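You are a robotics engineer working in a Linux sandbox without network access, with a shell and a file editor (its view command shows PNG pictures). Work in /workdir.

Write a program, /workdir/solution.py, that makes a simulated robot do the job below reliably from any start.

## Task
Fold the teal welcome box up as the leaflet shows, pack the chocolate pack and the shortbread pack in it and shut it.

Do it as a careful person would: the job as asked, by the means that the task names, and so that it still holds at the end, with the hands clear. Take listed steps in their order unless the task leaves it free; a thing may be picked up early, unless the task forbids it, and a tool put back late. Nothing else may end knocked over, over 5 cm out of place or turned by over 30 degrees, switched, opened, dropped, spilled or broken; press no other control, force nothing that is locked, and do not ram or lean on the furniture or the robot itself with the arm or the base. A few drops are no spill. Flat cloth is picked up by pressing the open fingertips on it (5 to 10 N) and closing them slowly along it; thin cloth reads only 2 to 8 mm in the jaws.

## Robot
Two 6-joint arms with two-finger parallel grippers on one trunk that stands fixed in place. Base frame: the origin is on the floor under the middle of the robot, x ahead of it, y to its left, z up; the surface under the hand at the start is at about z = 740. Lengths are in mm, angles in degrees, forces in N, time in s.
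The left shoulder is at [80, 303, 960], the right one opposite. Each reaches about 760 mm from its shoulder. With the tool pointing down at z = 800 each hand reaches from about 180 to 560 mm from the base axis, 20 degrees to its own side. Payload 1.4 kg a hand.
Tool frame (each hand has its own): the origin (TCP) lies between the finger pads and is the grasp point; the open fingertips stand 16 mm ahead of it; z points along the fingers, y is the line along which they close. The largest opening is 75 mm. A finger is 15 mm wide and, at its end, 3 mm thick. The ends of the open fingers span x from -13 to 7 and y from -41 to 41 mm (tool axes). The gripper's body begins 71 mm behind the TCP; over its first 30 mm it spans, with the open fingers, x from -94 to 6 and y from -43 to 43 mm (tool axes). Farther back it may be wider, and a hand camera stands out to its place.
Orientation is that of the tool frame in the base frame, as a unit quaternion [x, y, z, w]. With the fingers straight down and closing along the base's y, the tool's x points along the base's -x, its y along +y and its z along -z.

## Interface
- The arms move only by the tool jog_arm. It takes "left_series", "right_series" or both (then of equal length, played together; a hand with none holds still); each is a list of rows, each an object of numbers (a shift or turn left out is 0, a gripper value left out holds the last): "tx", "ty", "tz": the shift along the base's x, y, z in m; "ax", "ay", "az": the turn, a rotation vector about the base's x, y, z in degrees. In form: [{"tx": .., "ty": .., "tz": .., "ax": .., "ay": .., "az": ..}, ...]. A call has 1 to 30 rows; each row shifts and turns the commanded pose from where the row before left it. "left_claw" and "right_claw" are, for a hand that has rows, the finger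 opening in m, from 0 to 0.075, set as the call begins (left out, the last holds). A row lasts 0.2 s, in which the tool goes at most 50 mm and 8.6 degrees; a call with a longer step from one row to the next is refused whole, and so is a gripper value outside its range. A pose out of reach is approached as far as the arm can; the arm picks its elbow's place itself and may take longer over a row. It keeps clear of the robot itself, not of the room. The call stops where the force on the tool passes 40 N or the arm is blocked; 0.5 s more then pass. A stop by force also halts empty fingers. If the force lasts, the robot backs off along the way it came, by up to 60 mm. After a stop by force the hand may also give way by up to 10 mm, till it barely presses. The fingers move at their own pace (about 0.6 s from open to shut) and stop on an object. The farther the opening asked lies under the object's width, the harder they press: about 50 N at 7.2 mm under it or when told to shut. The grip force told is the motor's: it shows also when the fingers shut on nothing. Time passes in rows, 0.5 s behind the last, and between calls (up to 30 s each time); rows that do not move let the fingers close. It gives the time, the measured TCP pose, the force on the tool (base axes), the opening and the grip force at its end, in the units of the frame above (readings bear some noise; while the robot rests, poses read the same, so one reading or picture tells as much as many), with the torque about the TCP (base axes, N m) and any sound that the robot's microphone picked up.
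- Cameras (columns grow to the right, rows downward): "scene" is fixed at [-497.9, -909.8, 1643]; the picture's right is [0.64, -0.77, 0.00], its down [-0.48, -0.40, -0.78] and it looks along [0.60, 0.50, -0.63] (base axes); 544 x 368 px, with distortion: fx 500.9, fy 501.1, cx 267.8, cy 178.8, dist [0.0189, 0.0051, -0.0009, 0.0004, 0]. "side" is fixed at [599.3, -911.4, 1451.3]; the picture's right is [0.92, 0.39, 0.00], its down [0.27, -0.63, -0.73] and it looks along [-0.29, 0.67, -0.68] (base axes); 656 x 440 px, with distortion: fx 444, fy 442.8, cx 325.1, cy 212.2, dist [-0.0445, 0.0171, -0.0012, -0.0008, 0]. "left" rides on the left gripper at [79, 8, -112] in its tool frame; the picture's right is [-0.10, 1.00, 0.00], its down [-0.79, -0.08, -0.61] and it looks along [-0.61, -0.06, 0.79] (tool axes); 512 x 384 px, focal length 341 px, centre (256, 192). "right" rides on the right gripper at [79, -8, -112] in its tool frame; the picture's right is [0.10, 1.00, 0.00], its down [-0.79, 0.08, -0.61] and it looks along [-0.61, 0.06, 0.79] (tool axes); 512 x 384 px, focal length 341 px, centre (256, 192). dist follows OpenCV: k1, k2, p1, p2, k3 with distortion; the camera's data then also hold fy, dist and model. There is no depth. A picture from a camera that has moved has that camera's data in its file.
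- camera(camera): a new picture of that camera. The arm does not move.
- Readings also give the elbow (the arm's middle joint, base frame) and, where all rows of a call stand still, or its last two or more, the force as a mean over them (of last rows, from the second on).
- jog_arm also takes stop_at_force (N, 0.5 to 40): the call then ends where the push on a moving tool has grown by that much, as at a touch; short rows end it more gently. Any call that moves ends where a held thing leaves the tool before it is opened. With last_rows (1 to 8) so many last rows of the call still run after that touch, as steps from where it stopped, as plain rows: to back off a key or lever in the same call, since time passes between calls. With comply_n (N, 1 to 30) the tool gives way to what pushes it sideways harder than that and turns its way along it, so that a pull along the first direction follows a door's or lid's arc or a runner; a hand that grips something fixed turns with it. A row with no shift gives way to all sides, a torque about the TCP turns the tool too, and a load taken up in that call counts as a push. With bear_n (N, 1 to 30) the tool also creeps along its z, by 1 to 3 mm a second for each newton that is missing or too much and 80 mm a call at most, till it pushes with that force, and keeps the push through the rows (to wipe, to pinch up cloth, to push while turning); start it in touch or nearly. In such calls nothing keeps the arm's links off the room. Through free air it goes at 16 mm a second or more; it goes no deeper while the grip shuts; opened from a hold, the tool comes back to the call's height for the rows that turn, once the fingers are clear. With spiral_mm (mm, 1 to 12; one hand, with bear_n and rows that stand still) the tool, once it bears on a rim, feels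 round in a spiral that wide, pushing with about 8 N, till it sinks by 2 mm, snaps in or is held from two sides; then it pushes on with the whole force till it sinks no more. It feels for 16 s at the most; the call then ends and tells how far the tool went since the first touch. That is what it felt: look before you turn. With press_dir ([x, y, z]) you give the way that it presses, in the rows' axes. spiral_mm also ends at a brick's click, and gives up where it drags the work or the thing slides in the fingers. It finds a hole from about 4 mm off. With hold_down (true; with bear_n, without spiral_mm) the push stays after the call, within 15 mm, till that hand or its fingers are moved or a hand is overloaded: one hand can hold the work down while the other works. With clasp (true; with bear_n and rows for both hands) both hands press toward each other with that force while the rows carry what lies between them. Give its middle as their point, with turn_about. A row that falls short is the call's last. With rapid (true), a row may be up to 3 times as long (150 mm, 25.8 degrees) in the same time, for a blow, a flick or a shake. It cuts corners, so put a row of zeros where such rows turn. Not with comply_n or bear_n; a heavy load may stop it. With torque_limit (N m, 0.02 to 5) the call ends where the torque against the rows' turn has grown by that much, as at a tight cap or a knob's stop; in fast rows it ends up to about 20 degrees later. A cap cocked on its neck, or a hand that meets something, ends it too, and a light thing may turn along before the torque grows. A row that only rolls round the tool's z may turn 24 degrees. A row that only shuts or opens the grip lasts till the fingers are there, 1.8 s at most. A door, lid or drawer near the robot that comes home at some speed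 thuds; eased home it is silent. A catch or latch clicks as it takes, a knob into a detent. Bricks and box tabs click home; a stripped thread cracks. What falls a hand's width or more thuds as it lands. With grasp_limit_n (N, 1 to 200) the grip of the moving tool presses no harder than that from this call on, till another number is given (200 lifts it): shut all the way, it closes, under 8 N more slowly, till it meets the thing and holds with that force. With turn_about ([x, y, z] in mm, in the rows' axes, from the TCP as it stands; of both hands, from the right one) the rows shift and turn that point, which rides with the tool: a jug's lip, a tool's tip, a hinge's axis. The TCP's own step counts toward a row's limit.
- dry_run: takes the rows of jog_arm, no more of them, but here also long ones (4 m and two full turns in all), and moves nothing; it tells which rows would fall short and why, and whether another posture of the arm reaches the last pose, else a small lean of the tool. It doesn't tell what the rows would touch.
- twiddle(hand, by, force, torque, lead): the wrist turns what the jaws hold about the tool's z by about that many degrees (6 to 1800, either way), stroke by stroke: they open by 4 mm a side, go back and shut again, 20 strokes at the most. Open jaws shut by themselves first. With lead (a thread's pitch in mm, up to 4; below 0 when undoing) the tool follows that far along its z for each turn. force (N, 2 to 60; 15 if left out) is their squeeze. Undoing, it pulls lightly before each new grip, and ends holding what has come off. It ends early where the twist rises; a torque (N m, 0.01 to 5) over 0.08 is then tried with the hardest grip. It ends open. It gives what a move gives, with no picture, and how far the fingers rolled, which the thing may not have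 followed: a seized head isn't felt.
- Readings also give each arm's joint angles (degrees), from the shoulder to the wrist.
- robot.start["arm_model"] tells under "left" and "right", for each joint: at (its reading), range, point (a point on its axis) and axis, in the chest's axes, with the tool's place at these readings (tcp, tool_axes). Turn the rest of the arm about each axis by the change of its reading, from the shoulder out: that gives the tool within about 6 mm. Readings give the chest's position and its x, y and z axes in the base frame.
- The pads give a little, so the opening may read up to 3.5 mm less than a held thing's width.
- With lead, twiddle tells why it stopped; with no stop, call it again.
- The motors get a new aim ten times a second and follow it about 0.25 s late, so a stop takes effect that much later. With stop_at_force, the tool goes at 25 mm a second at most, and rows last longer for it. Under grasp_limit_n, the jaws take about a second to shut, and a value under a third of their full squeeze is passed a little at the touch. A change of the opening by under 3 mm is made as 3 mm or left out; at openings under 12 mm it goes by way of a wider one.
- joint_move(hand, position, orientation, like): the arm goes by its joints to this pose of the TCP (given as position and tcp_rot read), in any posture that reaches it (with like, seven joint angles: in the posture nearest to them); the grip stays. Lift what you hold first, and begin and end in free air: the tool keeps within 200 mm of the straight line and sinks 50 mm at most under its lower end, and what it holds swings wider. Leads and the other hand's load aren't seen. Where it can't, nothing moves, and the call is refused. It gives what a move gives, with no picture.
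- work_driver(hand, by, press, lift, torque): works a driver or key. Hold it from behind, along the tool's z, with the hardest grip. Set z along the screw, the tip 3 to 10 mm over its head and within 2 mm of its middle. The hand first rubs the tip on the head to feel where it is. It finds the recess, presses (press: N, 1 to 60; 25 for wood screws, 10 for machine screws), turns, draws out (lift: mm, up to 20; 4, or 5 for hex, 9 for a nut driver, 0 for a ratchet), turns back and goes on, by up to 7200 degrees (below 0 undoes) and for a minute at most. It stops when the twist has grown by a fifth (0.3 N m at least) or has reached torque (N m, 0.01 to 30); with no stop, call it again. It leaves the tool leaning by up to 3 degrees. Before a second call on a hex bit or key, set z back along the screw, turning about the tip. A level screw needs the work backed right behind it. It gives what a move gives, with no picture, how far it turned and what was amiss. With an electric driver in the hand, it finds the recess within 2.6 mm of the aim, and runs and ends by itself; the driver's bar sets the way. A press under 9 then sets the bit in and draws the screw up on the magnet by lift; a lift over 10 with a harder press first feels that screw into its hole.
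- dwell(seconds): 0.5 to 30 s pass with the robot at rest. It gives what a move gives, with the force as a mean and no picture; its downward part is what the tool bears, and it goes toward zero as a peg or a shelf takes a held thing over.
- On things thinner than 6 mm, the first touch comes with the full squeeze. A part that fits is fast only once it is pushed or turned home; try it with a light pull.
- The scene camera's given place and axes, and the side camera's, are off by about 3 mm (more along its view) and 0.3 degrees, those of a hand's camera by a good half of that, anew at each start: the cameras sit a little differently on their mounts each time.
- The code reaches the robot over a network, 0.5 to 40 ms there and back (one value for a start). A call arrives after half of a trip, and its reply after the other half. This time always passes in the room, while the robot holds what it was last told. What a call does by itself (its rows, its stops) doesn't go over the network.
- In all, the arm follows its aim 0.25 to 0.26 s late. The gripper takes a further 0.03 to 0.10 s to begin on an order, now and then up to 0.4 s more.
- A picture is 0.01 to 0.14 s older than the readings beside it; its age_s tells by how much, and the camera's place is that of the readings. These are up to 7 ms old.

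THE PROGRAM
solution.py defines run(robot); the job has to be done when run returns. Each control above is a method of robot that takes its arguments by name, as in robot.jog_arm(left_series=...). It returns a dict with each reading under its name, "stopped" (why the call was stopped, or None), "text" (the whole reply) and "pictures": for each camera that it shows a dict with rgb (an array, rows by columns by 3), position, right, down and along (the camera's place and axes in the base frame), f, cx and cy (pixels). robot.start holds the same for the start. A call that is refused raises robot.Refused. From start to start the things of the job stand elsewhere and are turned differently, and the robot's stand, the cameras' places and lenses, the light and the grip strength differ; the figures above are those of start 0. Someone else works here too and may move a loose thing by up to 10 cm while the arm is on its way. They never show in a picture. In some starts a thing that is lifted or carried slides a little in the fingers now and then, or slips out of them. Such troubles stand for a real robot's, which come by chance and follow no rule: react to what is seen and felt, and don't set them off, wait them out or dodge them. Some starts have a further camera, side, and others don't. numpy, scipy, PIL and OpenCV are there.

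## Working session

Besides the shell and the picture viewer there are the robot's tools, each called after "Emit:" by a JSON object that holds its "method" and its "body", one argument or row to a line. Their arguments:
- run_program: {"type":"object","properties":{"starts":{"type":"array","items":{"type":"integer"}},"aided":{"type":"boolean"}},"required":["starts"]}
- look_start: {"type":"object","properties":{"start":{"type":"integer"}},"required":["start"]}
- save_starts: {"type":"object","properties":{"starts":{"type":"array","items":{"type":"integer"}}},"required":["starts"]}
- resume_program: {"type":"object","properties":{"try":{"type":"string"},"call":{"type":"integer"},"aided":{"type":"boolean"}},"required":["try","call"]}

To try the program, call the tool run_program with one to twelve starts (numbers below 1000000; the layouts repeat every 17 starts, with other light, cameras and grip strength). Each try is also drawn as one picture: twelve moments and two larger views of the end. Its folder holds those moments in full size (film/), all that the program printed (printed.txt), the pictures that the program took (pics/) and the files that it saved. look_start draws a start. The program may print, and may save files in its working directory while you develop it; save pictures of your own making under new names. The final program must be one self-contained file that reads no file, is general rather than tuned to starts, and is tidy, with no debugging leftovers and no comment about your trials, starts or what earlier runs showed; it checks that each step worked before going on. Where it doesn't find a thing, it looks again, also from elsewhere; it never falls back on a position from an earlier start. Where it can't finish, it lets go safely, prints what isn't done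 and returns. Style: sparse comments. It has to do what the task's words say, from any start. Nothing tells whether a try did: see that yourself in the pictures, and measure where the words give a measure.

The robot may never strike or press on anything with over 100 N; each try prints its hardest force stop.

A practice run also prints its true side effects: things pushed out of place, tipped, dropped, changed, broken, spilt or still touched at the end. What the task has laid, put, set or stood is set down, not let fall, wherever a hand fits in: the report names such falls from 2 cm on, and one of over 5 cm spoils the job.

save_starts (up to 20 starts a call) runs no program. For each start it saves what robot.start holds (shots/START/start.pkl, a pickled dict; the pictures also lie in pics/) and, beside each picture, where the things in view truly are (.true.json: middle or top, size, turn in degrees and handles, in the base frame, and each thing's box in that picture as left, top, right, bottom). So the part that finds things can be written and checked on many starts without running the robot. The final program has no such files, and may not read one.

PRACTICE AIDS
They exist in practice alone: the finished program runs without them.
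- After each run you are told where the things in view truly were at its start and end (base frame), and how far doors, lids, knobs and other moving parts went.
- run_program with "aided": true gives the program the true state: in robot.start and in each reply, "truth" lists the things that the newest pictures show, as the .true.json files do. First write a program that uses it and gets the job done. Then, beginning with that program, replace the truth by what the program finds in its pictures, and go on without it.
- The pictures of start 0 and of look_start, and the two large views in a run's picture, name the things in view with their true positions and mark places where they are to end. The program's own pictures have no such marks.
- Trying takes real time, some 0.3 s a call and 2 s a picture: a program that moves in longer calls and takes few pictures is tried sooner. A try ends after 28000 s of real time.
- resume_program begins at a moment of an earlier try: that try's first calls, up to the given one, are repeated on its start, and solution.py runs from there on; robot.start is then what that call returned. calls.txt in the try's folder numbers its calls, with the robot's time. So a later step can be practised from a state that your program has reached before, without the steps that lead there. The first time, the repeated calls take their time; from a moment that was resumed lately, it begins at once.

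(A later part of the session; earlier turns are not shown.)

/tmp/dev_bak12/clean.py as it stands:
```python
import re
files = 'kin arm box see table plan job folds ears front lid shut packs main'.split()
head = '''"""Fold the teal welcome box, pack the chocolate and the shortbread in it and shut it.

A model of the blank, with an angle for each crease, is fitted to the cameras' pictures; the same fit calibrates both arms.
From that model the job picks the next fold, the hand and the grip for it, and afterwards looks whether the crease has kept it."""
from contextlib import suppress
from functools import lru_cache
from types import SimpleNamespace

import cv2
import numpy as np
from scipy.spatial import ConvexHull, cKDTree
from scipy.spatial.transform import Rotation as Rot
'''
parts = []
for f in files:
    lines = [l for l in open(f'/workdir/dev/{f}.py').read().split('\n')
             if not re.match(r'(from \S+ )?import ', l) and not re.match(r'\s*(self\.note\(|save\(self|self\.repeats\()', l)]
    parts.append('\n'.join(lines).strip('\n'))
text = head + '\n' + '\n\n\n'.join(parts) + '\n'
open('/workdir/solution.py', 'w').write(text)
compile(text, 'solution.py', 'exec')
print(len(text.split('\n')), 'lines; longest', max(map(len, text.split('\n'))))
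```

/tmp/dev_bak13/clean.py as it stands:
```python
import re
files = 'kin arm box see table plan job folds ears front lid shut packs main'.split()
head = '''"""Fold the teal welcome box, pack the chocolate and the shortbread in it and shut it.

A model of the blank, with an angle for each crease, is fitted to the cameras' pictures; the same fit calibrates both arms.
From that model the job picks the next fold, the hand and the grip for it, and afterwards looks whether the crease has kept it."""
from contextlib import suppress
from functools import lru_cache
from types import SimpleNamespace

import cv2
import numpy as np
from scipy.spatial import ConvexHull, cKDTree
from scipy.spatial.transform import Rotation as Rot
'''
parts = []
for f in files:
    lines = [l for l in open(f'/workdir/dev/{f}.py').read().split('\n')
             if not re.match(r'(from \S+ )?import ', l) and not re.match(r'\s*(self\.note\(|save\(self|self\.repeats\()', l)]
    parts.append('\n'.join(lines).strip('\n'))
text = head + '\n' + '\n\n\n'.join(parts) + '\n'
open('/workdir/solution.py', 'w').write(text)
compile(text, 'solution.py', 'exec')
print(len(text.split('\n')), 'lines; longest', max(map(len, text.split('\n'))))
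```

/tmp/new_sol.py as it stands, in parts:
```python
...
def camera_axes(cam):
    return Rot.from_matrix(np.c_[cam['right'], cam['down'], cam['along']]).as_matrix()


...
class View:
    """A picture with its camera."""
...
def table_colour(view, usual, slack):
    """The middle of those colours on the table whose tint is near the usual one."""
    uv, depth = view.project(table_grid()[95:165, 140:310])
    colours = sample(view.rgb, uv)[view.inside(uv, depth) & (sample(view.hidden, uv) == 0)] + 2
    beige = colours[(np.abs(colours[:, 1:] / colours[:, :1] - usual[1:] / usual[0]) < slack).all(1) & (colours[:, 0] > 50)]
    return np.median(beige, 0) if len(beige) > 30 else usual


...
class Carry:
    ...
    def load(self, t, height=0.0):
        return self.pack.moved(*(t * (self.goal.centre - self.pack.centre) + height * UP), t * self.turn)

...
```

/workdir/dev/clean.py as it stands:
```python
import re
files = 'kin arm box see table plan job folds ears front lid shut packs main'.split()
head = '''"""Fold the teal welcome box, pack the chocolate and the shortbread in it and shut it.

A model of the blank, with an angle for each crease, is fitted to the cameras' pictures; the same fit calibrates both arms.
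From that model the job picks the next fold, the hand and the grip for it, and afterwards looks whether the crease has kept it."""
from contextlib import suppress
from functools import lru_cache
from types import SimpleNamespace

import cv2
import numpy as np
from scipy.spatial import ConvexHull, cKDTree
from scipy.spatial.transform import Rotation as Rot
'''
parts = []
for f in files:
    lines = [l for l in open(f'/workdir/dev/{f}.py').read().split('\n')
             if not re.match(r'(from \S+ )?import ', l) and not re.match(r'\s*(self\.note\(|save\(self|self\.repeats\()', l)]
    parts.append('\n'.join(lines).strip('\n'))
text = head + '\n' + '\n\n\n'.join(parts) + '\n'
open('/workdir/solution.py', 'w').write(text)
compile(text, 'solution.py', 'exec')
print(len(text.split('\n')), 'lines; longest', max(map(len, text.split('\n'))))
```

View /tmp/m2.png

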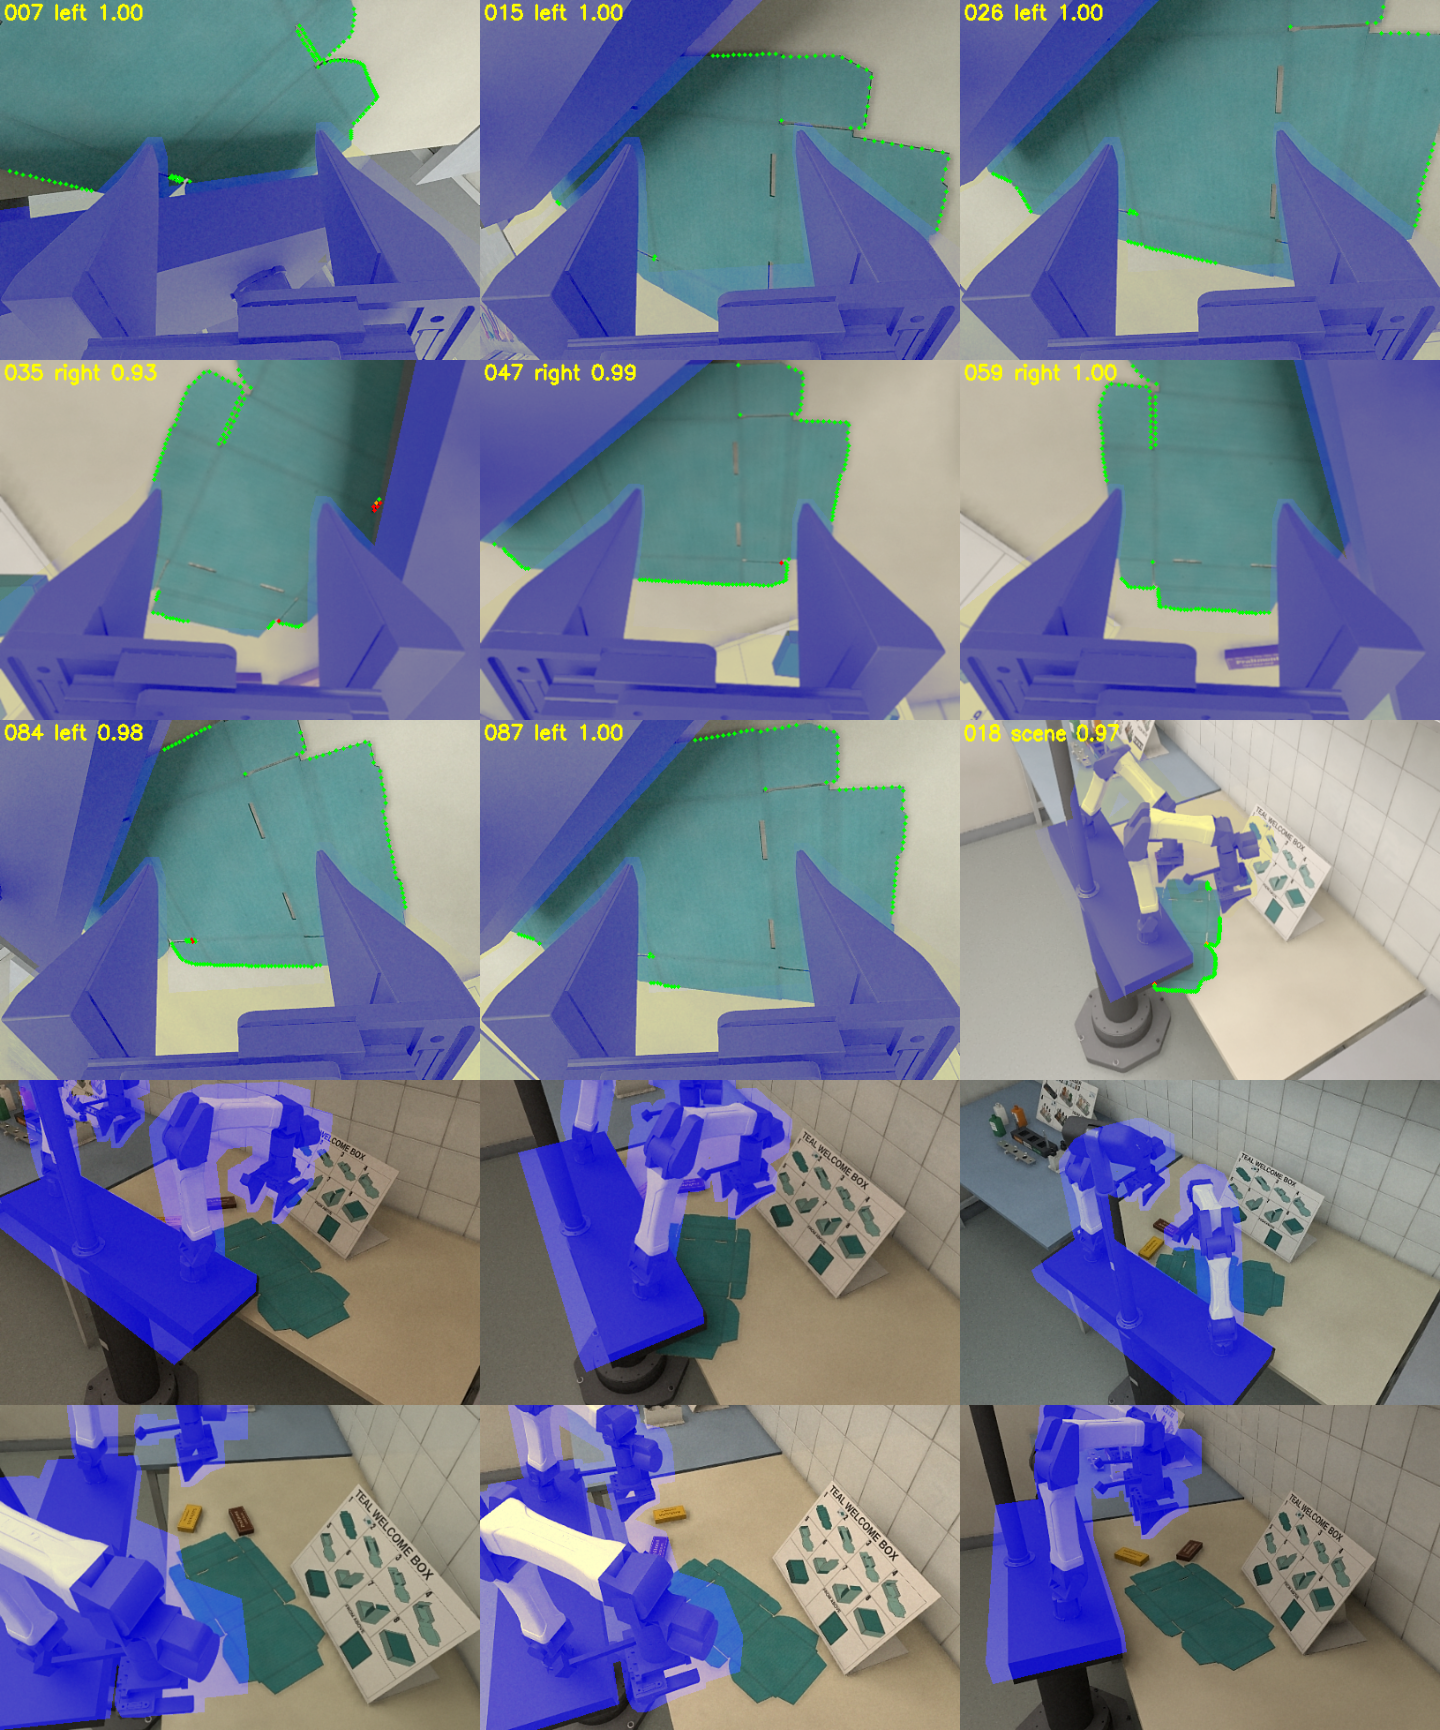

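```bash
cd /workdir/dev; ls; md5sum ../solution.py /tmp/final_v1.py /tmp/new_sol.py; diff /tmp/final_v1.py /tmp/new_sol.py
```

```text
G
L
M
X
arm.py
attic
bak7
bak8
bak9
box.py
build.sh
clean.py
ears.py
folds.py
front.py
harness.py
job.py
kin.py
leaflets.pkl
lid.py
main.py
mock.py
off.py
packs.py
plan.py
see.py
sheet.py
shut.py
table.py
x21.py
x22.py
x23.py
xb.py
xx.py
75dd974f64ef600a55efe2e4b18e494a  ../solution.py
75dd974f64ef600a55efe2e4b18e494a  /tmp/final_v1.py
3efe7d04ecb1a6da79fe5ec66bc1b215  /tmp/new_sol.py
597,598c597
<         if own is None:
<             self.fill(self.hidden, PLATFORM, hull=True)
---
>         self.fill(self.hidden, DECK, hull=True)
601c600,601
< PLATFORM = cuboid((-130, -420, 850), (125, 420, 900))
---
> DECK = cuboid((-130, -420, 795), (167, 420, 858))
> BEIGE = np.array([174.0, 159, 126])
621a622,629
> def table_colour(view, usual, slack):
>     """The middle of those colours on the table whose tint is near the usual one."""
>     uv, depth = view.project(table_grid()[95:165, 140:310])
>     colours = sample(view.rgb, uv)[view.inside(uv, depth) & (sample(view.hidden, uv) == 0)] + 2
>     beige = colours[(np.abs(colours[:, 1:] / colours[:, :1] - usual[1:] / usual[0]) < slack).all(1) & (colours[:, 0] > 50)]
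>     return np.median(beige, 0) if len(beige) > 30 else usual
> 
> 
725c733
<         self.arms, self.packs = arms, packs
---
>         self.arms, self.packs, self.beiges = arms, packs, {name: [] for name in self.SLOT}
784c792
<         view.level = teal_level(view)
---
>         view.level, view.beige = teal_level(view), np.median(self.beiges[name] or [BEIGE], 0)
818a827,828
>         if len(self.beiges[name]) < 7:
>             self.beiges[name].append(table_colour(sight.view, BEIGE, (0.13, 0.2)))
979,982c989
<     uv, depth = view.project(table_grid()[95:165, 140:310])
<     colours = sample(view.rgb, uv)[view.inside(uv, depth) & (sample(view.hidden, uv) == 0)] + 2
<     beige = colours[(np.abs(colours[:, 1:] / colours[:, :1] - [0.88, 0.68]) < [0.1, 0.14]).all(1) & (colours[:, 0] > 50)]
<     return np.moveaxis((view.rgb + 2) / (np.median(beige, 0) if len(beige) > 30 else [160, 143, 112]), -1, 0)
---
>     return np.moveaxis((view.rgb + 2) / table_colour(view, view.beige, (0.05, 0.09)), -1, 0)
1089a1097
> PLATFORM = cuboid((-130, -420, 850), (125, 420, 900))
```

```bash
cd /workdir/dev; cat /tmp/rim.py; sed -n 975,1090p /tmp/new_sol.py
```

```text
import sys,pickle
sys.path.insert(0,'/workdir')
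import numpy as np, solution as S, cv2
vs=[]
for d in pickle.load(open('/workdir/runs/101_start6803/rimviews.pkl','rb')):
    v=S.View.__new__(S.View); v.__dict__.update(d); vs.append(v)
rows=[[],[],[]]
for v in vs:
    red,green,blue=S.balanced(v)
    ref=(v.rgb[50,50]+2)/np.array([red[50,50],green[50,50],blue[50,50]])
    beige=(np.abs(blue/red-0.97)<0.14)&(np.abs(green/red-1)<0.06)&(red>0.35)
    print(np.round(v.C),'ref',ref.round(), [v.rgb[y,x].round() for x,y in ((256,30),(256,150),(60,60),(450,60))])
    rows[0].append(cv2.resize(np.uint8(v.rgb[...,::-1]),(400,300)))
    rows[1].append(cv2.resize(np.uint8(np.dstack([beige*255]*3)),(400,300)))
    g=S.from_above(v,np.where(beige,1,np.where(v.teal>v.level,0,-1)))
    rows[2].append(cv2.resize(np.uint8(np.dstack([(g[::-1,::-1]+1)*127]*3)),(400,300)))
cv2.imwrite('/tmp/m1.png',np.vstack([np.hstack(r) for r in rows]))
print(S.find_rim(vs))
    coarse = np.vstack([places[np.argsort(match(places))[-3:]] for places in
                        (around([680, -150, turn * RAD], (12, 12, 0), (24, 48, 0)) for turn in range(-48, 49, 6))])
    fine = np.vstack([around(place, (3, 3, 1.5 * RAD), (4, 4, 3)) for place in coarse[np.argsort(match(coarse))[-6:]]])
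    scores = match(fine)
    return fine[scores.argmax()], scores.max()


def leaflet_corners(place):
    face = on_leaflet(place, [(u, w) for u in (-210, 210) for w in (0, 300)])
    return np.vstack([face, face[::2] + rz(place[2]) @ [195, 0, 0]])


def balanced(view):
    """The picture's three colours, each as a share of the table's."""
    return np.moveaxis((view.rgb + 2) / table_colour(view, view.beige, (0.05, 0.09)), -1, 0)


def from_above(view, image, z=TABLE):
    """An image of votes laid on the table's grid."""
    uv, depth = view.project(table_grid(z))
    return sample(np.float32(image), uv) * (view.inside(uv, depth) & (sample(view.hidden, uv) == 0))


def find_rim(views):
    """How near and how far to the left the table top reaches, as far as the views show it."""
    votes = 0
    for view in views:
        red, green, blue = balanced(view)
        beige = (np.abs(blue / red - 0.97) < 0.14) & (np.abs(green / red - 1) < 0.06) & (red > 0.35)
        votes = votes + from_above(view, np.where(beige, 1, np.where(view.teal > view.level, 0, -1)))
    top = cv2.morphologyEx(np.uint8(votes > 0), cv2.MORPH_OPEN, np.ones((5, 5), np.uint8))
    near = [np.argmax(column) for column in top.T[150:310] if column.any()]
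    left = [len(row) - 1 - np.argmax(row[::-1]) for row in top[95:165] if row.any()]
    return GRID_ORIGIN + GRID_STEP * np.array([np.percentile(near, 25), np.median(left)]) if near and left else None


class Pack:
    def __init__(self, size, centre, yaw):
        self.size, self.centre, self.yaw = np.array(size, float), np.array(centre, float), yaw

    def corners(self, margin=0.0):
        return cuboid(-self.size / 2 - margin, self.size / 2 + margin) @ rz(self.yaw).T + self.centre

    def moved(self, x, y, z, turn):
        return Pack(self.size, self.centre + [x, y, z], self.yaw + turn)


def pack_votes(view, name):
    red, green, blue = balanced(view) * np.array([1, 0.89, 0.7])[:, None, None]
    hue, depth = (green - blue) / np.maximum(red - blue, 0.02), (red - blue) / (red + blue)
    found = (hue > 0.15) & (hue < 0.52) & (depth > 0.16) & (red < 0.85) if name == 'chocolate' else (hue > 0.53) & (hue < 0.9) & (depth > 0.36)
    found = cv2.morphologyEx(cv2.medianBlur(np.uint8(found), 3), cv2.MORPH_CLOSE, np.ones((7, 7), np.uint8))
    return np.where(view.hidden > 0, 0, 2.0 * found - 1).astype(np.float32)


def find_pack(view, name, floor=TABLE):
    """A pack as it lies flat or on its edge in a view, and the share of it that shows in its colour; or None and 0."""
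    votes = pack_votes(view, name)
    length, width, height = PACKS[name]
    grid = from_above(view, votes, floor + 0.7 * height)
    grid[(table_grid()[..., 0] > 800) | (np.abs(table_grid()[..., 1]) > 620)] = -1
    _, labels, stats, _ = cv2.connectedComponentsWithStats(np.uint8(grid > 0))
    areas = stats[1:, 4] * GRID_STEP ** 2
    if not len(areas) or areas.max() < 1000:
        return None, 0.0
    cells = np.argwhere(labels == 1 + np.abs(np.log(areas / 7000)).argmin()) * GRID_STEP + GRID_ORIGIN
    axis = np.linalg.eigh(np.cov(cells.T))[1][:, 1]

    def covered(pack):
        image = np.zeros(votes.shape, np.uint8)
        view.fill(image, pack.corners(), hull=True)
        return votes[image > 0]
    fits = []
    for size in ((length, width, height), (length, height, width)):
        pack = Pack(size, [*cells.mean(0), floor + size[2] / 2], np.arctan2(axis[1], axis[0]))
        score = covered(pack).sum()
        for step in (16, 8, 4, 2, 1, 0.5):
            for _ in range(6):
                c, s = step * np.cos(pack.yaw), step * np.sin(pack.yaw)
                tries = [pack.moved(*(sign * np.array(move))) for move in ((c, s, 0, 0), (-s, c, 0, 0), (0, 0, 0, step / 50)) for sign in (1, -1)]
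                scores = [covered(other).sum() for other in tries]
                if max(scores) <= score:
                    break
                pack, score = tries[np.argmax(scores)], max(scores)
        fits.append((score * (1.0 if fits else 1.08), pack))
    pack = max(fits, key=lambda fit: fit[0])[1]
    uv = view.project(pack.corners())[0]
    return pack, (covered(pack) > 0).sum() / max(cv2.contourArea(cv2.convexHull(np.float32(uv))), len(covered(pack)), 1)


# ---------------------------------------------------------------- room to move


def surface(corners, step):
    points = [corners]
    for a, b, c in corners[ConvexHull(corners).simplices]:
        n = int(max(np.linalg.norm(b - a), np.linalg.norm(c - a), np.linalg.norm(c - b)) / step) + 1
        i, j = np.indices((n + 1, n + 1)).reshape(2, -1)
        points.append(a + (np.outer(i, b - a) + np.outer(j, c - a))[i + j <= n] / n)
    points = np.vstack(points)
    return points[np.unique(np.round(points / step), axis=0, return_index=True)[1]]


@lru_cache(None)
def hand_cloud(width):
    return np.vstack([surface(piece, 6 if k in (0, 4) else 14) for k, piece in enumerate(hand_pieces(width))])


PANEL_CLOUDS = []
for _k in range(len(NAMES)):
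    _cells = np.argwhere(BLANK[::5 * FINE, ::5 * FINE] == _k)[:, ::-1] * 5.0 - [160, 210]
    PANEL_CLOUDS.append(np.vstack([np.c_[_cells, np.zeros(len(_cells))], EDGE_POINT[EDGE_PANEL == _k]]))


def box_cloud(place, angles):
    return np.vstack([c @ R.T + t for c, R, t in zip(PANEL_CLOUDS, *panel_frames(place, angles))])
```

```bash
cd /workdir; ls shots | head -80 | tr '\n' ' '; echo; sed -n 720,850p /tmp/new_sol.py; ls runs/100_start6803 runs/100_start6803/pics | head -60
```

```text
0 1 10 11 12 13 14 15 16 2 3 4 5 6 7 8 9 
            cv2.fillPoly(model, [np.int32((shadow - place[:2] + 400)[:, ::-1] * 2)], 1, shift=3)
        score = cv2.matchTemplate(votes, model, cv2.TM_CCORR) - 0.05 * ((np.indices((2 * pad + 1,) * 2) - pad) ** 2).sum(0)
        _, value, _, at = cv2.minMaxLoc(score)
        best = max(best, (value, place + [4 * (at[1] - pad), 4 * (at[0] - pad), turn]), key=lambda b: b[0])
    return best[1]


class Belief:
    """Joint Gaussian estimate of both arms' calibration, the fixed cameras, the box's place and its creases."""
    SLOT = {'left': slice(0, 31), 'right': slice(31, 62), 'scene': slice(62, 68), 'side': slice(68, 74)}
    BOX = slice(74, 77 + len(CREASES))

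    def __init__(self, arms, packs):
        self.arms, self.packs, self.beiges = arms, packs, {name: [] for name in self.SLOT}
        fixed = np.r_[3, 3, 3, np.full(3, 0.3 * RAD)]
        self.x = np.r_[CAL_MEAN, CAL_MEAN, np.zeros(15 + len(CREASES))]
        self.P = np.diag(np.r_[CAL_SD, CAL_SD, fixed, fixed, 10, 10, 0.05, np.full(len(CREASES), 1e-3)] ** 2)
        self.calibrate()

    def calibrate(self):
        for hand, arm in self.arms.items():
            arm.cal = self.x[self.SLOT[hand]].copy()

    @property
    def place(self):
        return self.x[74:77]

    @property
    def angles(self):
        return self.x[77:]

    @property
    def state(self):
        return np.r_[self.x[self.BOX], 0]

    def angle(self, name):
        return self.angles[CREASES.index(name)] / RAD

    def doubt(self, name):
        k = 77 + CREASES.index(name)
        return np.sqrt(self.P[k, k]) / RAD

    def loosen(self, mm=0.0, turn=0.0, creases=0.0):
        self.P[self.BOX, self.BOX] += np.diag(np.r_[mm, mm, turn * RAD, creases * RAD * (self.angles > 0.1)] ** 2)

    def expect(self, name, degrees, spread):
        k = 77 + CREASES.index(name)
        self.x[k], self.P[k], self.P[:, k] = degrees * RAD, 0, 0
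        self.P[k, k] = (spread * RAD) ** 2

    def assume(self, state):
        """Expect the box in a state that a hand should have left it in."""
        before, self.place[:] = self.place.copy(), state[:3]
        self.take_packs_along(before)
        for name, now, angle in zip(CREASES, self.angles.copy(), state[3:]):
            if abs(angle - now) > 1e-3:
                self.expect(name, angle / RAD, 8)

    def take_packs_along(self, before):
        for name, pack in self.packs.items():
            offset, turn = pack.centre - [*before[:2], 0], self.place[2] - before[2]
            if np.abs(offset @ rz(before[2]))[:2].max() < 80:
                self.packs[name] = pack.moved(*(rz(turn) @ offset + [*self.place[:2], 0] - pack.centre), turn)

    def camera(self, name, picture, values):
        if name in self.arms:
            return self.arms[name].camera(values)
        return picture['position'] + values[:3], rot(values[3:]) @ camera_axes(picture)

    def view(self, name, picture):
        view = View(picture, *self.camera(name, picture, self.x[self.SLOT[name]]))
        view.hide_arms(self.arms, name if name in self.arms else None)
        view.level, view.beige = teal_level(view), np.median(self.beiges[name] or [BEIGE], 0)
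        return view

    def sensitivity(self, name, picture):
        """How the camera's pose, the box's place and the creases follow from the state."""
        slot = self.SLOT[name]
        C0, R0 = self.camera(name, picture, self.x[slot])
        A = np.zeros((9 + len(CREASES), len(self.x)))
        A[6:, self.BOX] = np.eye(3 + len(CREASES))
        for k in range(slot.start, slot.stop):
            values = self.x[slot].copy()
            values[k - slot.start] += 1e-4
            C, R = self.camera(name, picture, values)
            D = R @ R0.T
            A[:6, k] = np.r_[C - C0, D[2, 1], D[0, 2], D[1, 0]] * 1e4
        return A

    def match(self, name, picture, skip):
        sight = Sight(self, name, picture)
        y = np.zeros(len(sight.S))
        if sight.vague > 1.5 * RAD:
            turn_camera_onto_box(sight.view, self.place, self.angles)
            y[3:6] = rotvec(sight.view.R @ sight.R.T)
        fit = sight.fit(y, skip)
        for far in (40, 140):
            if fit.share < 0.82 and sight.vague < 1.5 * RAD:
                fit = max(fit, sight.refit(far, skip), key=lambda f: f.merit)
        return sight, fit

    def update(self, name, picture, free=None, scores=None):
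        """Fit the model to a picture and return the share of its edges that was found. The crease free may
        stand at any angle; how well each of SWEEP fits is added to scores."""
        skip = MOVED_BY[:, CREASES.index(free)] if free else np.zeros(len(NAMES), bool)
        sight, fit = self.match(name, picture, skip)
        sight.anew = fit.anew
        if len(self.beiges[name]) < 7:
            self.beiges[name].append(table_colour(sight.view, BEIGE, (0.13, 0.2)))
        if free and fit.share > 0.5:
            total, k = scores + sight.sweep(fit.y, free), 9 + CREASES.index(free)
            fit.y[k] = SWEEP[total.argmax()] * RAD - self.angles[k - 9]
            fit = sight.fit(fit.y, skip & False, (5, 3, 2.5), [k], 4 * RAD)
            if fit.share > SURE:
                scores[:] = total
        if fit.share > SURE:
            before = self.place.copy()
            for k, (value, spread) in fit.anew.items():
                j = self.BOX.start + k - 6
                self.x[j], self.P[j], self.P[:, j] = self.x[j] + value, 0, 0
                self.P[j, j] = spread ** 2
            K = self.P @ sight.A.T @ np.linalg.inv(fit.S)
            self.x += K @ (fit.y - fit.mean)
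            self.P -= K @ (fit.S - fit.after) @ K.T
            self.P = (self.P + self.P.T) / 2
            self.take_packs_along(before)
            self.calibrate()
        return fit.share


SWEEP = np.arange(-6, 153, 3.0)
runs/100_start6803:
calls.txt
film
film.png
pics
printed.txt
solution.py

runs/100_start6803/pics:
000_left.json
000_left.png
000_right.json
000_right.png
000_scene.json
000_scene.png
000_side.json
000_side.png
004_scene.json
004_scene.png
007_left.json
007_left.png
009_left.json
009_left.png
012_left.json
012_left.png
014_left.json
014_left.png
017_left.json
017_left.png
020_left.json
020_left.png
022_left.json
022_left.png
023_scene.json
023_scene.png
025_left.json
025_left.png
026_scene.json
026_scene.png
028_left.json
028_left.png
029_scene.json
029_scene.png
031_left.json
031_left.png
032_scene.json
032_scene.png
034_left.json
034_left.png
035_scene.json
035_scene.png
037_left.json
037_left.png
042_right.json
042_right.png
044_right.json
044_right.png
047_right.json
047_right.png
048_scene.json
```

```bash
cd /workdir; cat > /tmp/tint.py <<'E'
import sys,glob,json,importlib.util
import numpy as np, cv2
sp=importlib.util.spec_from_file_location('S','/tmp/new_sol.py'); S=importlib.util.module_from_spec(sp); sp.loader.exec_module(S)
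import inspect
print(inspect.getsource(S.View.__init__))
for d in sorted(glob.glob('runs/100_start*')):
    out=[]
    for cam in ('scene','left','right'):
        fs=sorted(glob.glob(f'{d}/pics/*_{cam}.png'))[1:]
        T=[];vs=[]
        for f in fs[:7]+fs[7::4]:
            j=json.load(open(f[:-3]+'json'))
            pic={k:(np.array(v) if isinstance(v,list) else v) for k,v in j.items()}
            pic['rgb']=cv2.imread(f)[...,::-1].copy()
            v=S.View(pic,pic['position'],S.camera_axes(pic))
            vs.append(v)
            T.append(S.table_colour(v,S.BEIGE,(0.13,0.2)))
        if not T: continue
        T=np.array(T); m=np.median(T[:7],0)
        N=np.array([S.table_colour(v,m,(0.05,0.09)) for v in vs])
        t=T[:,1:]/T[:,:1]; n=N[:,1:]/N[:,:1]; t0=m[1:]/m[0]
        out.append(f"{cam} {t0.round(2)} wide±{np.percentile(np.abs(t-t0),90,axis=0).round(2)} nar±{np.percentile(np.abs(n-t0),90,axis=0).round(2)} R{np.percentile(N[:,0],[5,95]).round()}")
    print(d[-4:],' | '.join(out))
E
python3 /tmp/tint.py
```

```text
    def __init__(self, picture, C=None, R=None):
        self.C = np.array(picture['position'], float) if C is None else C
        self.R = camera_axes(picture) if R is None else R
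        self.focal = np.array([picture['f'], picture.get('fy', picture['f'])])
        self.centre = np.array([picture['cx'], picture['cy']])
        self.dist = np.array(picture.get('dist', np.zeros(5)), float)
        self.rgb = cv2.GaussianBlur(picture['rgb'].astype(np.float32), (0, 0), 0.7)
        self.size = np.array(self.rgb.shape[1::-1])
        red, green = self.rgb[..., 0], self.rgb[..., 1]
        self.teal = (green - red) / (green + red + 6)
        self.hidden = np.zeros(red.shape, np.uint8)

6800 scene [0.91 0.72] wide±[0. 0.] nar±[0. 0.] R[169. 170.] | left [0.93 0.71] wide±[0.01 0.02] nar±[0.01 0.02] R[124. 166.] | right [0.91 0.72] wide±[0.01 0.02] nar±[0.   0.02] R[152. 182.]
6801 scene [0.9  0.71] wide±[0.01 0.05] nar±[0.01 0.04] R[104. 225.] | left [0.9  0.68] wide±[0.03 0.1 ] nar±[0.02 0.05] R[ 62. 236.] | right [0.93 0.72] wide±[0.01 0.01] nar±[0.01 0.01] R[156. 244.]
6803 scene [0.91 0.76] wide±[0.01 0.03] nar±[0.   0.01] R[171. 188.] | left [0.96 0.82] wide±[0.02 0.03] nar±[0.02 0.03] R[155. 186.] | right [0.94 0.78] wide±[0.   0.01] nar±[0.   0.01] R[155. 172.]
6804 scene [0.89 0.69] wide±[0. 0.] nar±[0. 0.] R[179. 187.] | left [0.96 0.77] wide±[0.01 0.03] nar±[0.01 0.01] R[148. 186.] | right [0.95 0.76] wide±[0.02 0.04] nar±[0.01 0.03] R[136. 173.]
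6807 scene [0.9  0.75] wide±[0. 0.] nar±[0. 0.] R[216. 218.] | left [0.92 0.77] wide±[0.01 0.02] nar±[0.   0.02] R[140. 189.] | right [0.92 0.76] wide±[0.01 0.03] nar±[0.01 0.02] R[156. 197.]
6808 scene [0.91 0.7 ] wide±[0.   0.01] nar±[0.   0.01] R[129. 130.] | left [0.89 0.69] wide±[0.01 0.01] nar±[0.01 0.01] R[133. 162.] | right [0.9 0.7] wide±[0.   0.01] nar±[0.01 0.01] R[116. 154.]
6809 scene [0.91 0.73] wide±[0.01 0.01] nar±[0.01 0.01] R[157. 161.] | left [0.89 0.7 ] wide±[0.01 0.01] nar±[0.01 0.01] R[133. 169.] | right [0.89 0.71] wide±[0.01 0.01] nar±[0.01 0.01] R[122. 157.]
6810 scene [0.9 0.7] wide±[0. 0.] nar±[0. 0.] R[193. 203.] | left [0.92 0.7 ] wide±[0.03 0.08] nar±[0.01 0.02] R[ 63. 222.] | right [0.91 0.71] wide±[0.01 0.05] nar±[0.01 0.02] R[158. 208.]
6811 scene [0.91 0.74] wide±[0. 0.] nar±[0. 0.] R[175. 176.] | left [0.89 0.71] wide±[0.01 0.02] nar±[0.01 0.02] R[141. 173.] | right [0.91 0.72] wide±[0.04 0.05] nar±[0.04 0.04] R[147. 184.]
6812 scene [0.91 0.75] wide±[0. 0.] nar±[0. 0.] R[169. 171.] | left [0.91 0.74] wide±[0.01 0.02] nar±[0.01 0.01] R[138. 172.] | right [0.91 0.72] wide±[0.01 0.01] nar±[0.01 0.01] R[143. 188.]
6814 scene [0.91 0.72] wide±[0. 0.] nar±[0. 0.] R[150. 153.] | left [0.93 0.76] wide±[0.01 0.02] nar±[0.01 0.02] R[136. 165.] | right [0.93 0.75] wide±[0.01 0.02] nar±[0.01 0.01] R[148. 167.]
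6815 scene [0.97 0.8 ] wide±[0. 0.] nar±[0. 0.] R[160. 163.] | left [0.91 0.72] wide±[0.04 0.09] nar±[0.01 0.04] R[ 53. 202.] | right [0.91 0.72] wide±[0.01 0.04] nar±[0.   0.01] R[167. 208.]
```

```bash
cd /workdir/dev; python3 clean.py; md5sum ../solution.py /tmp/new_sol.py; python3 -m py_compile ../solution.py && echo ok; cp ../solution.py /tmp/final_v2.py
```

```text
2705 lines; longest 160
3efe7d04ecb1a6da79fe5ec66bc1b215  ../solution.py
3efe7d04ecb1a6da79fe5ec66bc1b215  /tmp/new_sol.py
ok
```

Emit:
{"method": "run_program", "body": {
  "starts": [6802,6805,6806,6813,6816,8503,8500,8501,8508,8510,8511,8515]
}}

```text
start 6802: the program ran to its end; ended at 2143 s after 1074 calls; force stops 0; side effects: none; picture: runs/102_start6802/film.png
truly, at the start (base frame, mm): teal welcome box middle [427.0, -183.0, 741.0], turned 157.0 degrees; chocolate pack middle [610.0, 145.0, 749.0], turned 57.0 degrees; teal welcome box inside top [426.0, -185.0, 743.0], turned 157.0 degrees; shortbread pack middle [475.0, 169.0, 750.0], turned -95.0 degrees; teal welcome box lid flap middle [307.0, -462.0, 741.0], turned to 0.0 degrees (shut 90.0, open 0.0); teal welcome box lid middle [345.0, -373.0, 741.0], turned to -0.0 degrees (shut 90.0, open 0.0); teal welcome box right lid wing middle [246.0, -335.0, 741.0], turned to 0.0 degrees (shut 90.0, open 0.0); teal welcome box left lid wing middle [441.0, -418.0, 741.0], turned to 0.0 degrees (shut 90.0, open 0.0); teal welcome box back wall middle [385.0, -281.0, 741.0], turned to -0.0 degrees (shut 90.0, open 0.0); teal welcome box right back ear middle [278.0, -234.0, 741.0], turned to 0.0 degrees (shut 90.0, open 0.0); teal welcome box left back ear middle [491.0, -326.0, 741.0], turned to 0.0 degrees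 (shut 90.0, open 0.0); teal welcome box right side middle [320.0, -137.0, 741.0], turned to 0.0 degrees (shut 90.0, open 0.0)
truly, at the end (base frame, mm): teal welcome box middle [396.0, 13.0, 741.0], turned -171.0 degrees; chocolate pack middle [434.0, 15.0, 752.0], turned -81.0 degrees; teal welcome box inside top [397.0, 11.0, 743.0], turned -171.0 degrees; shortbread pack middle [361.0, 0.0, 753.0], turned 99.0 degrees; teal welcome box wall top middle [384.0, 90.0, 791.0], turned to 87.6 degrees (shut 90.0, open 0.0); teal welcome box front wall middle [383.0, 93.0, 766.0], turned to 89.4 degrees (shut 90.0, open 0.0); teal welcome box right front ear middle [322.0, 80.0, 766.0], turned to 89.6 degrees (shut 90.0, open 0.0); teal welcome box right back ear middle [346.0, -75.0, 766.0], turned to 89.4 degrees (shut 90.0, open 0.0); teal welcome box inner wall middle [384.0, 86.0, 767.0], turned to 91.6 degrees (shut 90.0, open 0.0); teal welcome box lid flap middle [385.0, 82.0, 764.0], turned to 85.1 degrees (shut 90.0, open 0.0); teal welcome box left front ear middle [445.0, 100.0, 766.0], turned to 89.6 degrees (shut 90.0, open 0.0); teal welcome box back wall middle [410.0, -69.0, 766.0], turned to 87.7 degrees (shut 90.0, open 0.0); teal welcome box left back ear middle [473.0, -54.0, 766.0], turned to 89.4 degrees (shut 90.0, open 0.0)
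truly, parts that move: teal welcome box lid flap turns from 90 (shut) to 0 (open) degrees: 0 at the start, -1.3 to 109.5 on the way, 85.1 at the end; teal welcome box lid turns from 90 (shut) to 0 (open) degrees: -0 at the start, -10.7 to 94.7 on the way, 94.7 at the end; teal welcome box right lid wing turns from 90 (shut) to 0 (open) degrees: 0 at the start, 0 to 144.2 on the way, 87.9 at the end; teal welcome box left lid wing turns from 90 (shut) to 0 (open) degrees: 0 at the start, 0 to 151.5 on the way, 89 at the end; teal welcome box back wall turns from 90 (shut) to 0 (open) degrees: -0 at the start, -1.2 to 90.5 on the way, 87.7 at the end; teal welcome box right back ear turns from 90 (shut) to 0 (open) degrees: 0 at the start, -1.4 to 143.3 on the way, 89.4 at the end; teal welcome box left back ear turns from 90 (shut) to 0 (open) degrees: 0 at the start, -6.8 to 141.9 on the way, 89.4 at the end; teal welcome box right side turns from 90 (shut) to 0 (open) degrees: 0 at the start, 0 to 127.3 on the way, 89.6 at the end
carry the shortbread pack
carry the chocolate pack
bend the side-
bend the side-
bend the side-
take hold of the side-
move the box
bend the side+
bend the side+
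take hold of the side+
move the box
turn the front ear+
turn the front ear+
turn the front ear-
turn the back ear+
turn the back ear-
bend the top
bend the top
bend the top
raise the front
move the box
roll the inner wall in
move the box
roll the tray over
take hold of the flap
press the inner wall down
move the box
turn the wing+
move the box
turn the wing-
lay the lid down
move the box
bend the wing-
bend the wing+
bend the wing+
bend the wing+
move the box
take hold of the flap
press the inner wall down
carry the chocolate pack
trouble: stopped in row 6 (left hand): the held thing left the tool
carry the chocolate pack
carry the shortbread pack
move the box
shut the lid
The box is folded, packed and shut.

start 6805: the program ran to its end; ended at 2182 s after 1071 calls; force stops 0; side effects: none; picture: runs/102_start6805/film.png
truly, at the start (base frame, mm): teal welcome box middle [496.0, -5.0, 741.0], turned -175.0 degrees; chocolate pack middle [496.0, 297.0, 749.0], turned -41.0 degrees; teal welcome box inside top [496.0, -7.0, 743.0], turned -175.0 degrees; shortbread pack middle [352.0, 258.0, 750.0], turned -127.0 degrees; teal welcome box lid flap middle [520.0, -308.0, 741.0], turned to 0.0 degrees (shut 90.0, open 0.0); teal welcome box right lid wing middle [407.0, -223.0, 741.0], turned to 0.0 degrees (shut 90.0, open 0.0); teal welcome box right front ear middle [372.0, 93.0, 741.0], turned to -0.0 degrees (shut 90.0, open 0.0); teal welcome box inner wall middle [483.0, 156.0, 741.0], turned to 0.0 degrees (shut 90.0, open 0.0); teal welcome box lid middle [512.0, -212.0, 741.0], turned to 0.0 degrees (shut 90.0, open 0.0); teal welcome box wall top middle [485.0, 129.0, 741.0], turned to -0.0 degrees (shut 90.0, open 0.0);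 teal welcome box front wall middle [487.0, 101.0, 741.0], turned to -0.0 degrees (shut 90.0, open 0.0); teal welcome box right back ear middle [389.0, -120.0, 741.0], turned to 0.0 degrees (shut 90.0, open 0.0); teal welcome box right side middle [380.0, -14.0, 741.0], turned to 0.0 degrees (shut 90.0, open 0.0); teal welcome box left lid wing middle [618.0, -206.0, 741.0], turned to 0.0 degrees (shut 90.0, open 0.0); teal welcome box back wall middle [504.0, -111.0, 741.0], turned to -0.0 degrees (shut 90.0, open 0.0); teal welcome box left front ear middle [603.0, 111.0, 741.0], turned to -0.0 degrees (shut 90.0, open 0.0)
truly, at the end (base frame, mm): teal welcome box middle [400.0, 17.0, 741.0], turned -171.0 degrees; chocolate pack middle [437.0, 18.0, 752.0], turned -81.0 degrees; teal welcome box inside top [400.0, 15.0, 743.0], turned -171.0 degrees; shortbread pack middle [365.0, 7.0, 753.0], turned 98.0 degrees; teal welcome box wall top middle [388.0, 94.0, 791.0], turned to 87.3 degrees (shut 90.0, open 0.0); teal welcome box front wall middle [388.0, 98.0, 766.0], turned to 89.4 degrees (shut 90.0, open 0.0); teal welcome box inner wall middle [389.0, 91.0, 767.0], turned to 91.9 degrees (shut 90.0, open 0.0); teal welcome box right back ear middle [349.0, -70.0, 766.0], turned to 89.5 degrees (shut 90.0, open 0.0); teal welcome box lid flap middle [390.0, 86.0, 764.0], turned to 84.9 degrees (shut 90.0, open 0.0); teal welcome box left front ear middle [450.0, 104.0, 766.0], turned to 89.6 degrees (shut 90.0, open 0.0); teal welcome box back wall middle [413.0, -65.0, 766.0], turned to 87.6 degrees (shut 90.0, open 0.0); teal welcome box left back ear middle [475.0, -51.0, 766.0], turned to 89.4 degrees (shut 90.0, open 0.0)
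truly, parts that move: teal welcome box lid flap turns from 90 (shut) to 0 (open) degrees: 0 at the start, -0.8 to 110.5 on the way, 84.9 at the end; teal welcome box right lid wing turns from 90 (shut) to 0 (open) degrees: 0 at the start, 0 to 145.2 on the way, 87.9 at the end; teal welcome box right front ear turns from 90 (shut) to 0 (open) degrees: -0 at the start, -0.8 to 141.6 on the way, 89.6 at the end; teal welcome box inner wall turns from 90 (shut) to 0 (open) degrees: 0 at the start, -1.5 to 127.7 on the way, 91.9 at the end; teal welcome box lid turns from 90 (shut) to 0 (open) degrees: 0 at the start, -11.5 to 94.8 on the way, 94.8 at the end; teal welcome box wall top turns from 90 (shut) to 0 (open) degrees: -0 at the start, -0.2 to 92.1 on the way, 87.3 at the end; teal welcome box front wall turns from 90 (shut) to 0 (open) degrees: -0 at the start, -0.3 to 94 on the way, 89.4 at the end; teal welcome box right back ear turns from 90 (shut) to 0 (open) degrees: 0 at the start, -1.8 to 140.4 on the way, 89.5 at the end
carry the chocolate pack
carry the shortbread pack
bend the side-
bend the side-
bend the side-
take hold of the side-
bend the side+
bend the side+
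take hold of the side+
move the box
turn the front ear+
move the box
turn the front ear+
turn the front ear-
turn the back ear+
move the box
turn the back ear-
move the box
bend the top
bend the top
raise the front
move the box
roll the inner wall in
move the box
roll the tray over
take hold of the flap
press the inner wall down
move the box
turn the wing+
move the box
turn the wing-
lay the lid down
move the box
bend the wing-
bend the wing+
move the box
take hold of the flap
press the inner wall down
carry the chocolate pack
carry the shortbread pack
trouble: stopped in row 5 (left hand): the held thing left the tool
carry the shortbread pack
move the box
shut the lid
The box is folded, packed and shut.

start 6806: the program ran to its end; ended at 2353 s after 1211 calls; force stops 0; side effects: none; picture: runs/102_start6806/film.png
truly, at the start (base frame, mm): teal welcome box middle [456.0, -232.0, 741.0], turned 168.0 degrees; chocolate pack middle [531.0, 44.0, 749.0], turned 75.0 degrees; teal welcome box inside top [455.0, -234.0, 743.0], turned 168.0 degrees; shortbread pack middle [354.0, 217.0, 750.0], turned -177.0 degrees; teal welcome box right side middle [342.0, -208.0, 741.0], turned to 0.0 degrees (shut 90.0, open 0.0); teal welcome box right front ear middle [365.0, -103.0, 741.0], turned to -0.0 degrees (shut 90.0, open 0.0); teal welcome box right back ear middle [320.0, -311.0, 741.0], turned to 0.0 degrees (shut 90.0, open 0.0); teal welcome box front wall middle [478.0, -128.0, 741.0], turned to -0.0 degrees (shut 90.0, open 0.0); teal welcome box wall top middle [484.0, -101.0, 741.0], turned to -0.0 degrees (shut 90.0, open 0.0); teal welcome box back wall middle [434.0, -336.0, 741.0], turned to -0.0 degrees (shut 90.0,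 open 0.0); teal welcome box inner wall middle [489.0, -74.0, 741.0], turned to 0.0 degrees (shut 90.0, open 0.0); teal welcome box right lid wing middle [308.0, -416.0, 741.0], turned to 0.0 degrees (shut 90.0, open 0.0); teal welcome box left side middle [569.0, -256.0, 741.0], turned to 0.0 degrees (shut 90.0, open 0.0); teal welcome box left front ear middle [592.0, -151.0, 741.0], turned to -0.0 degrees (shut 90.0, open 0.0); teal welcome box lid middle [412.0, -435.0, 741.0], turned to 0.0 degrees (shut 90.0, open 0.0); teal welcome box left back ear middle [547.0, -360.0, 741.0], turned to 0.0 degrees (shut 90.0, open 0.0)
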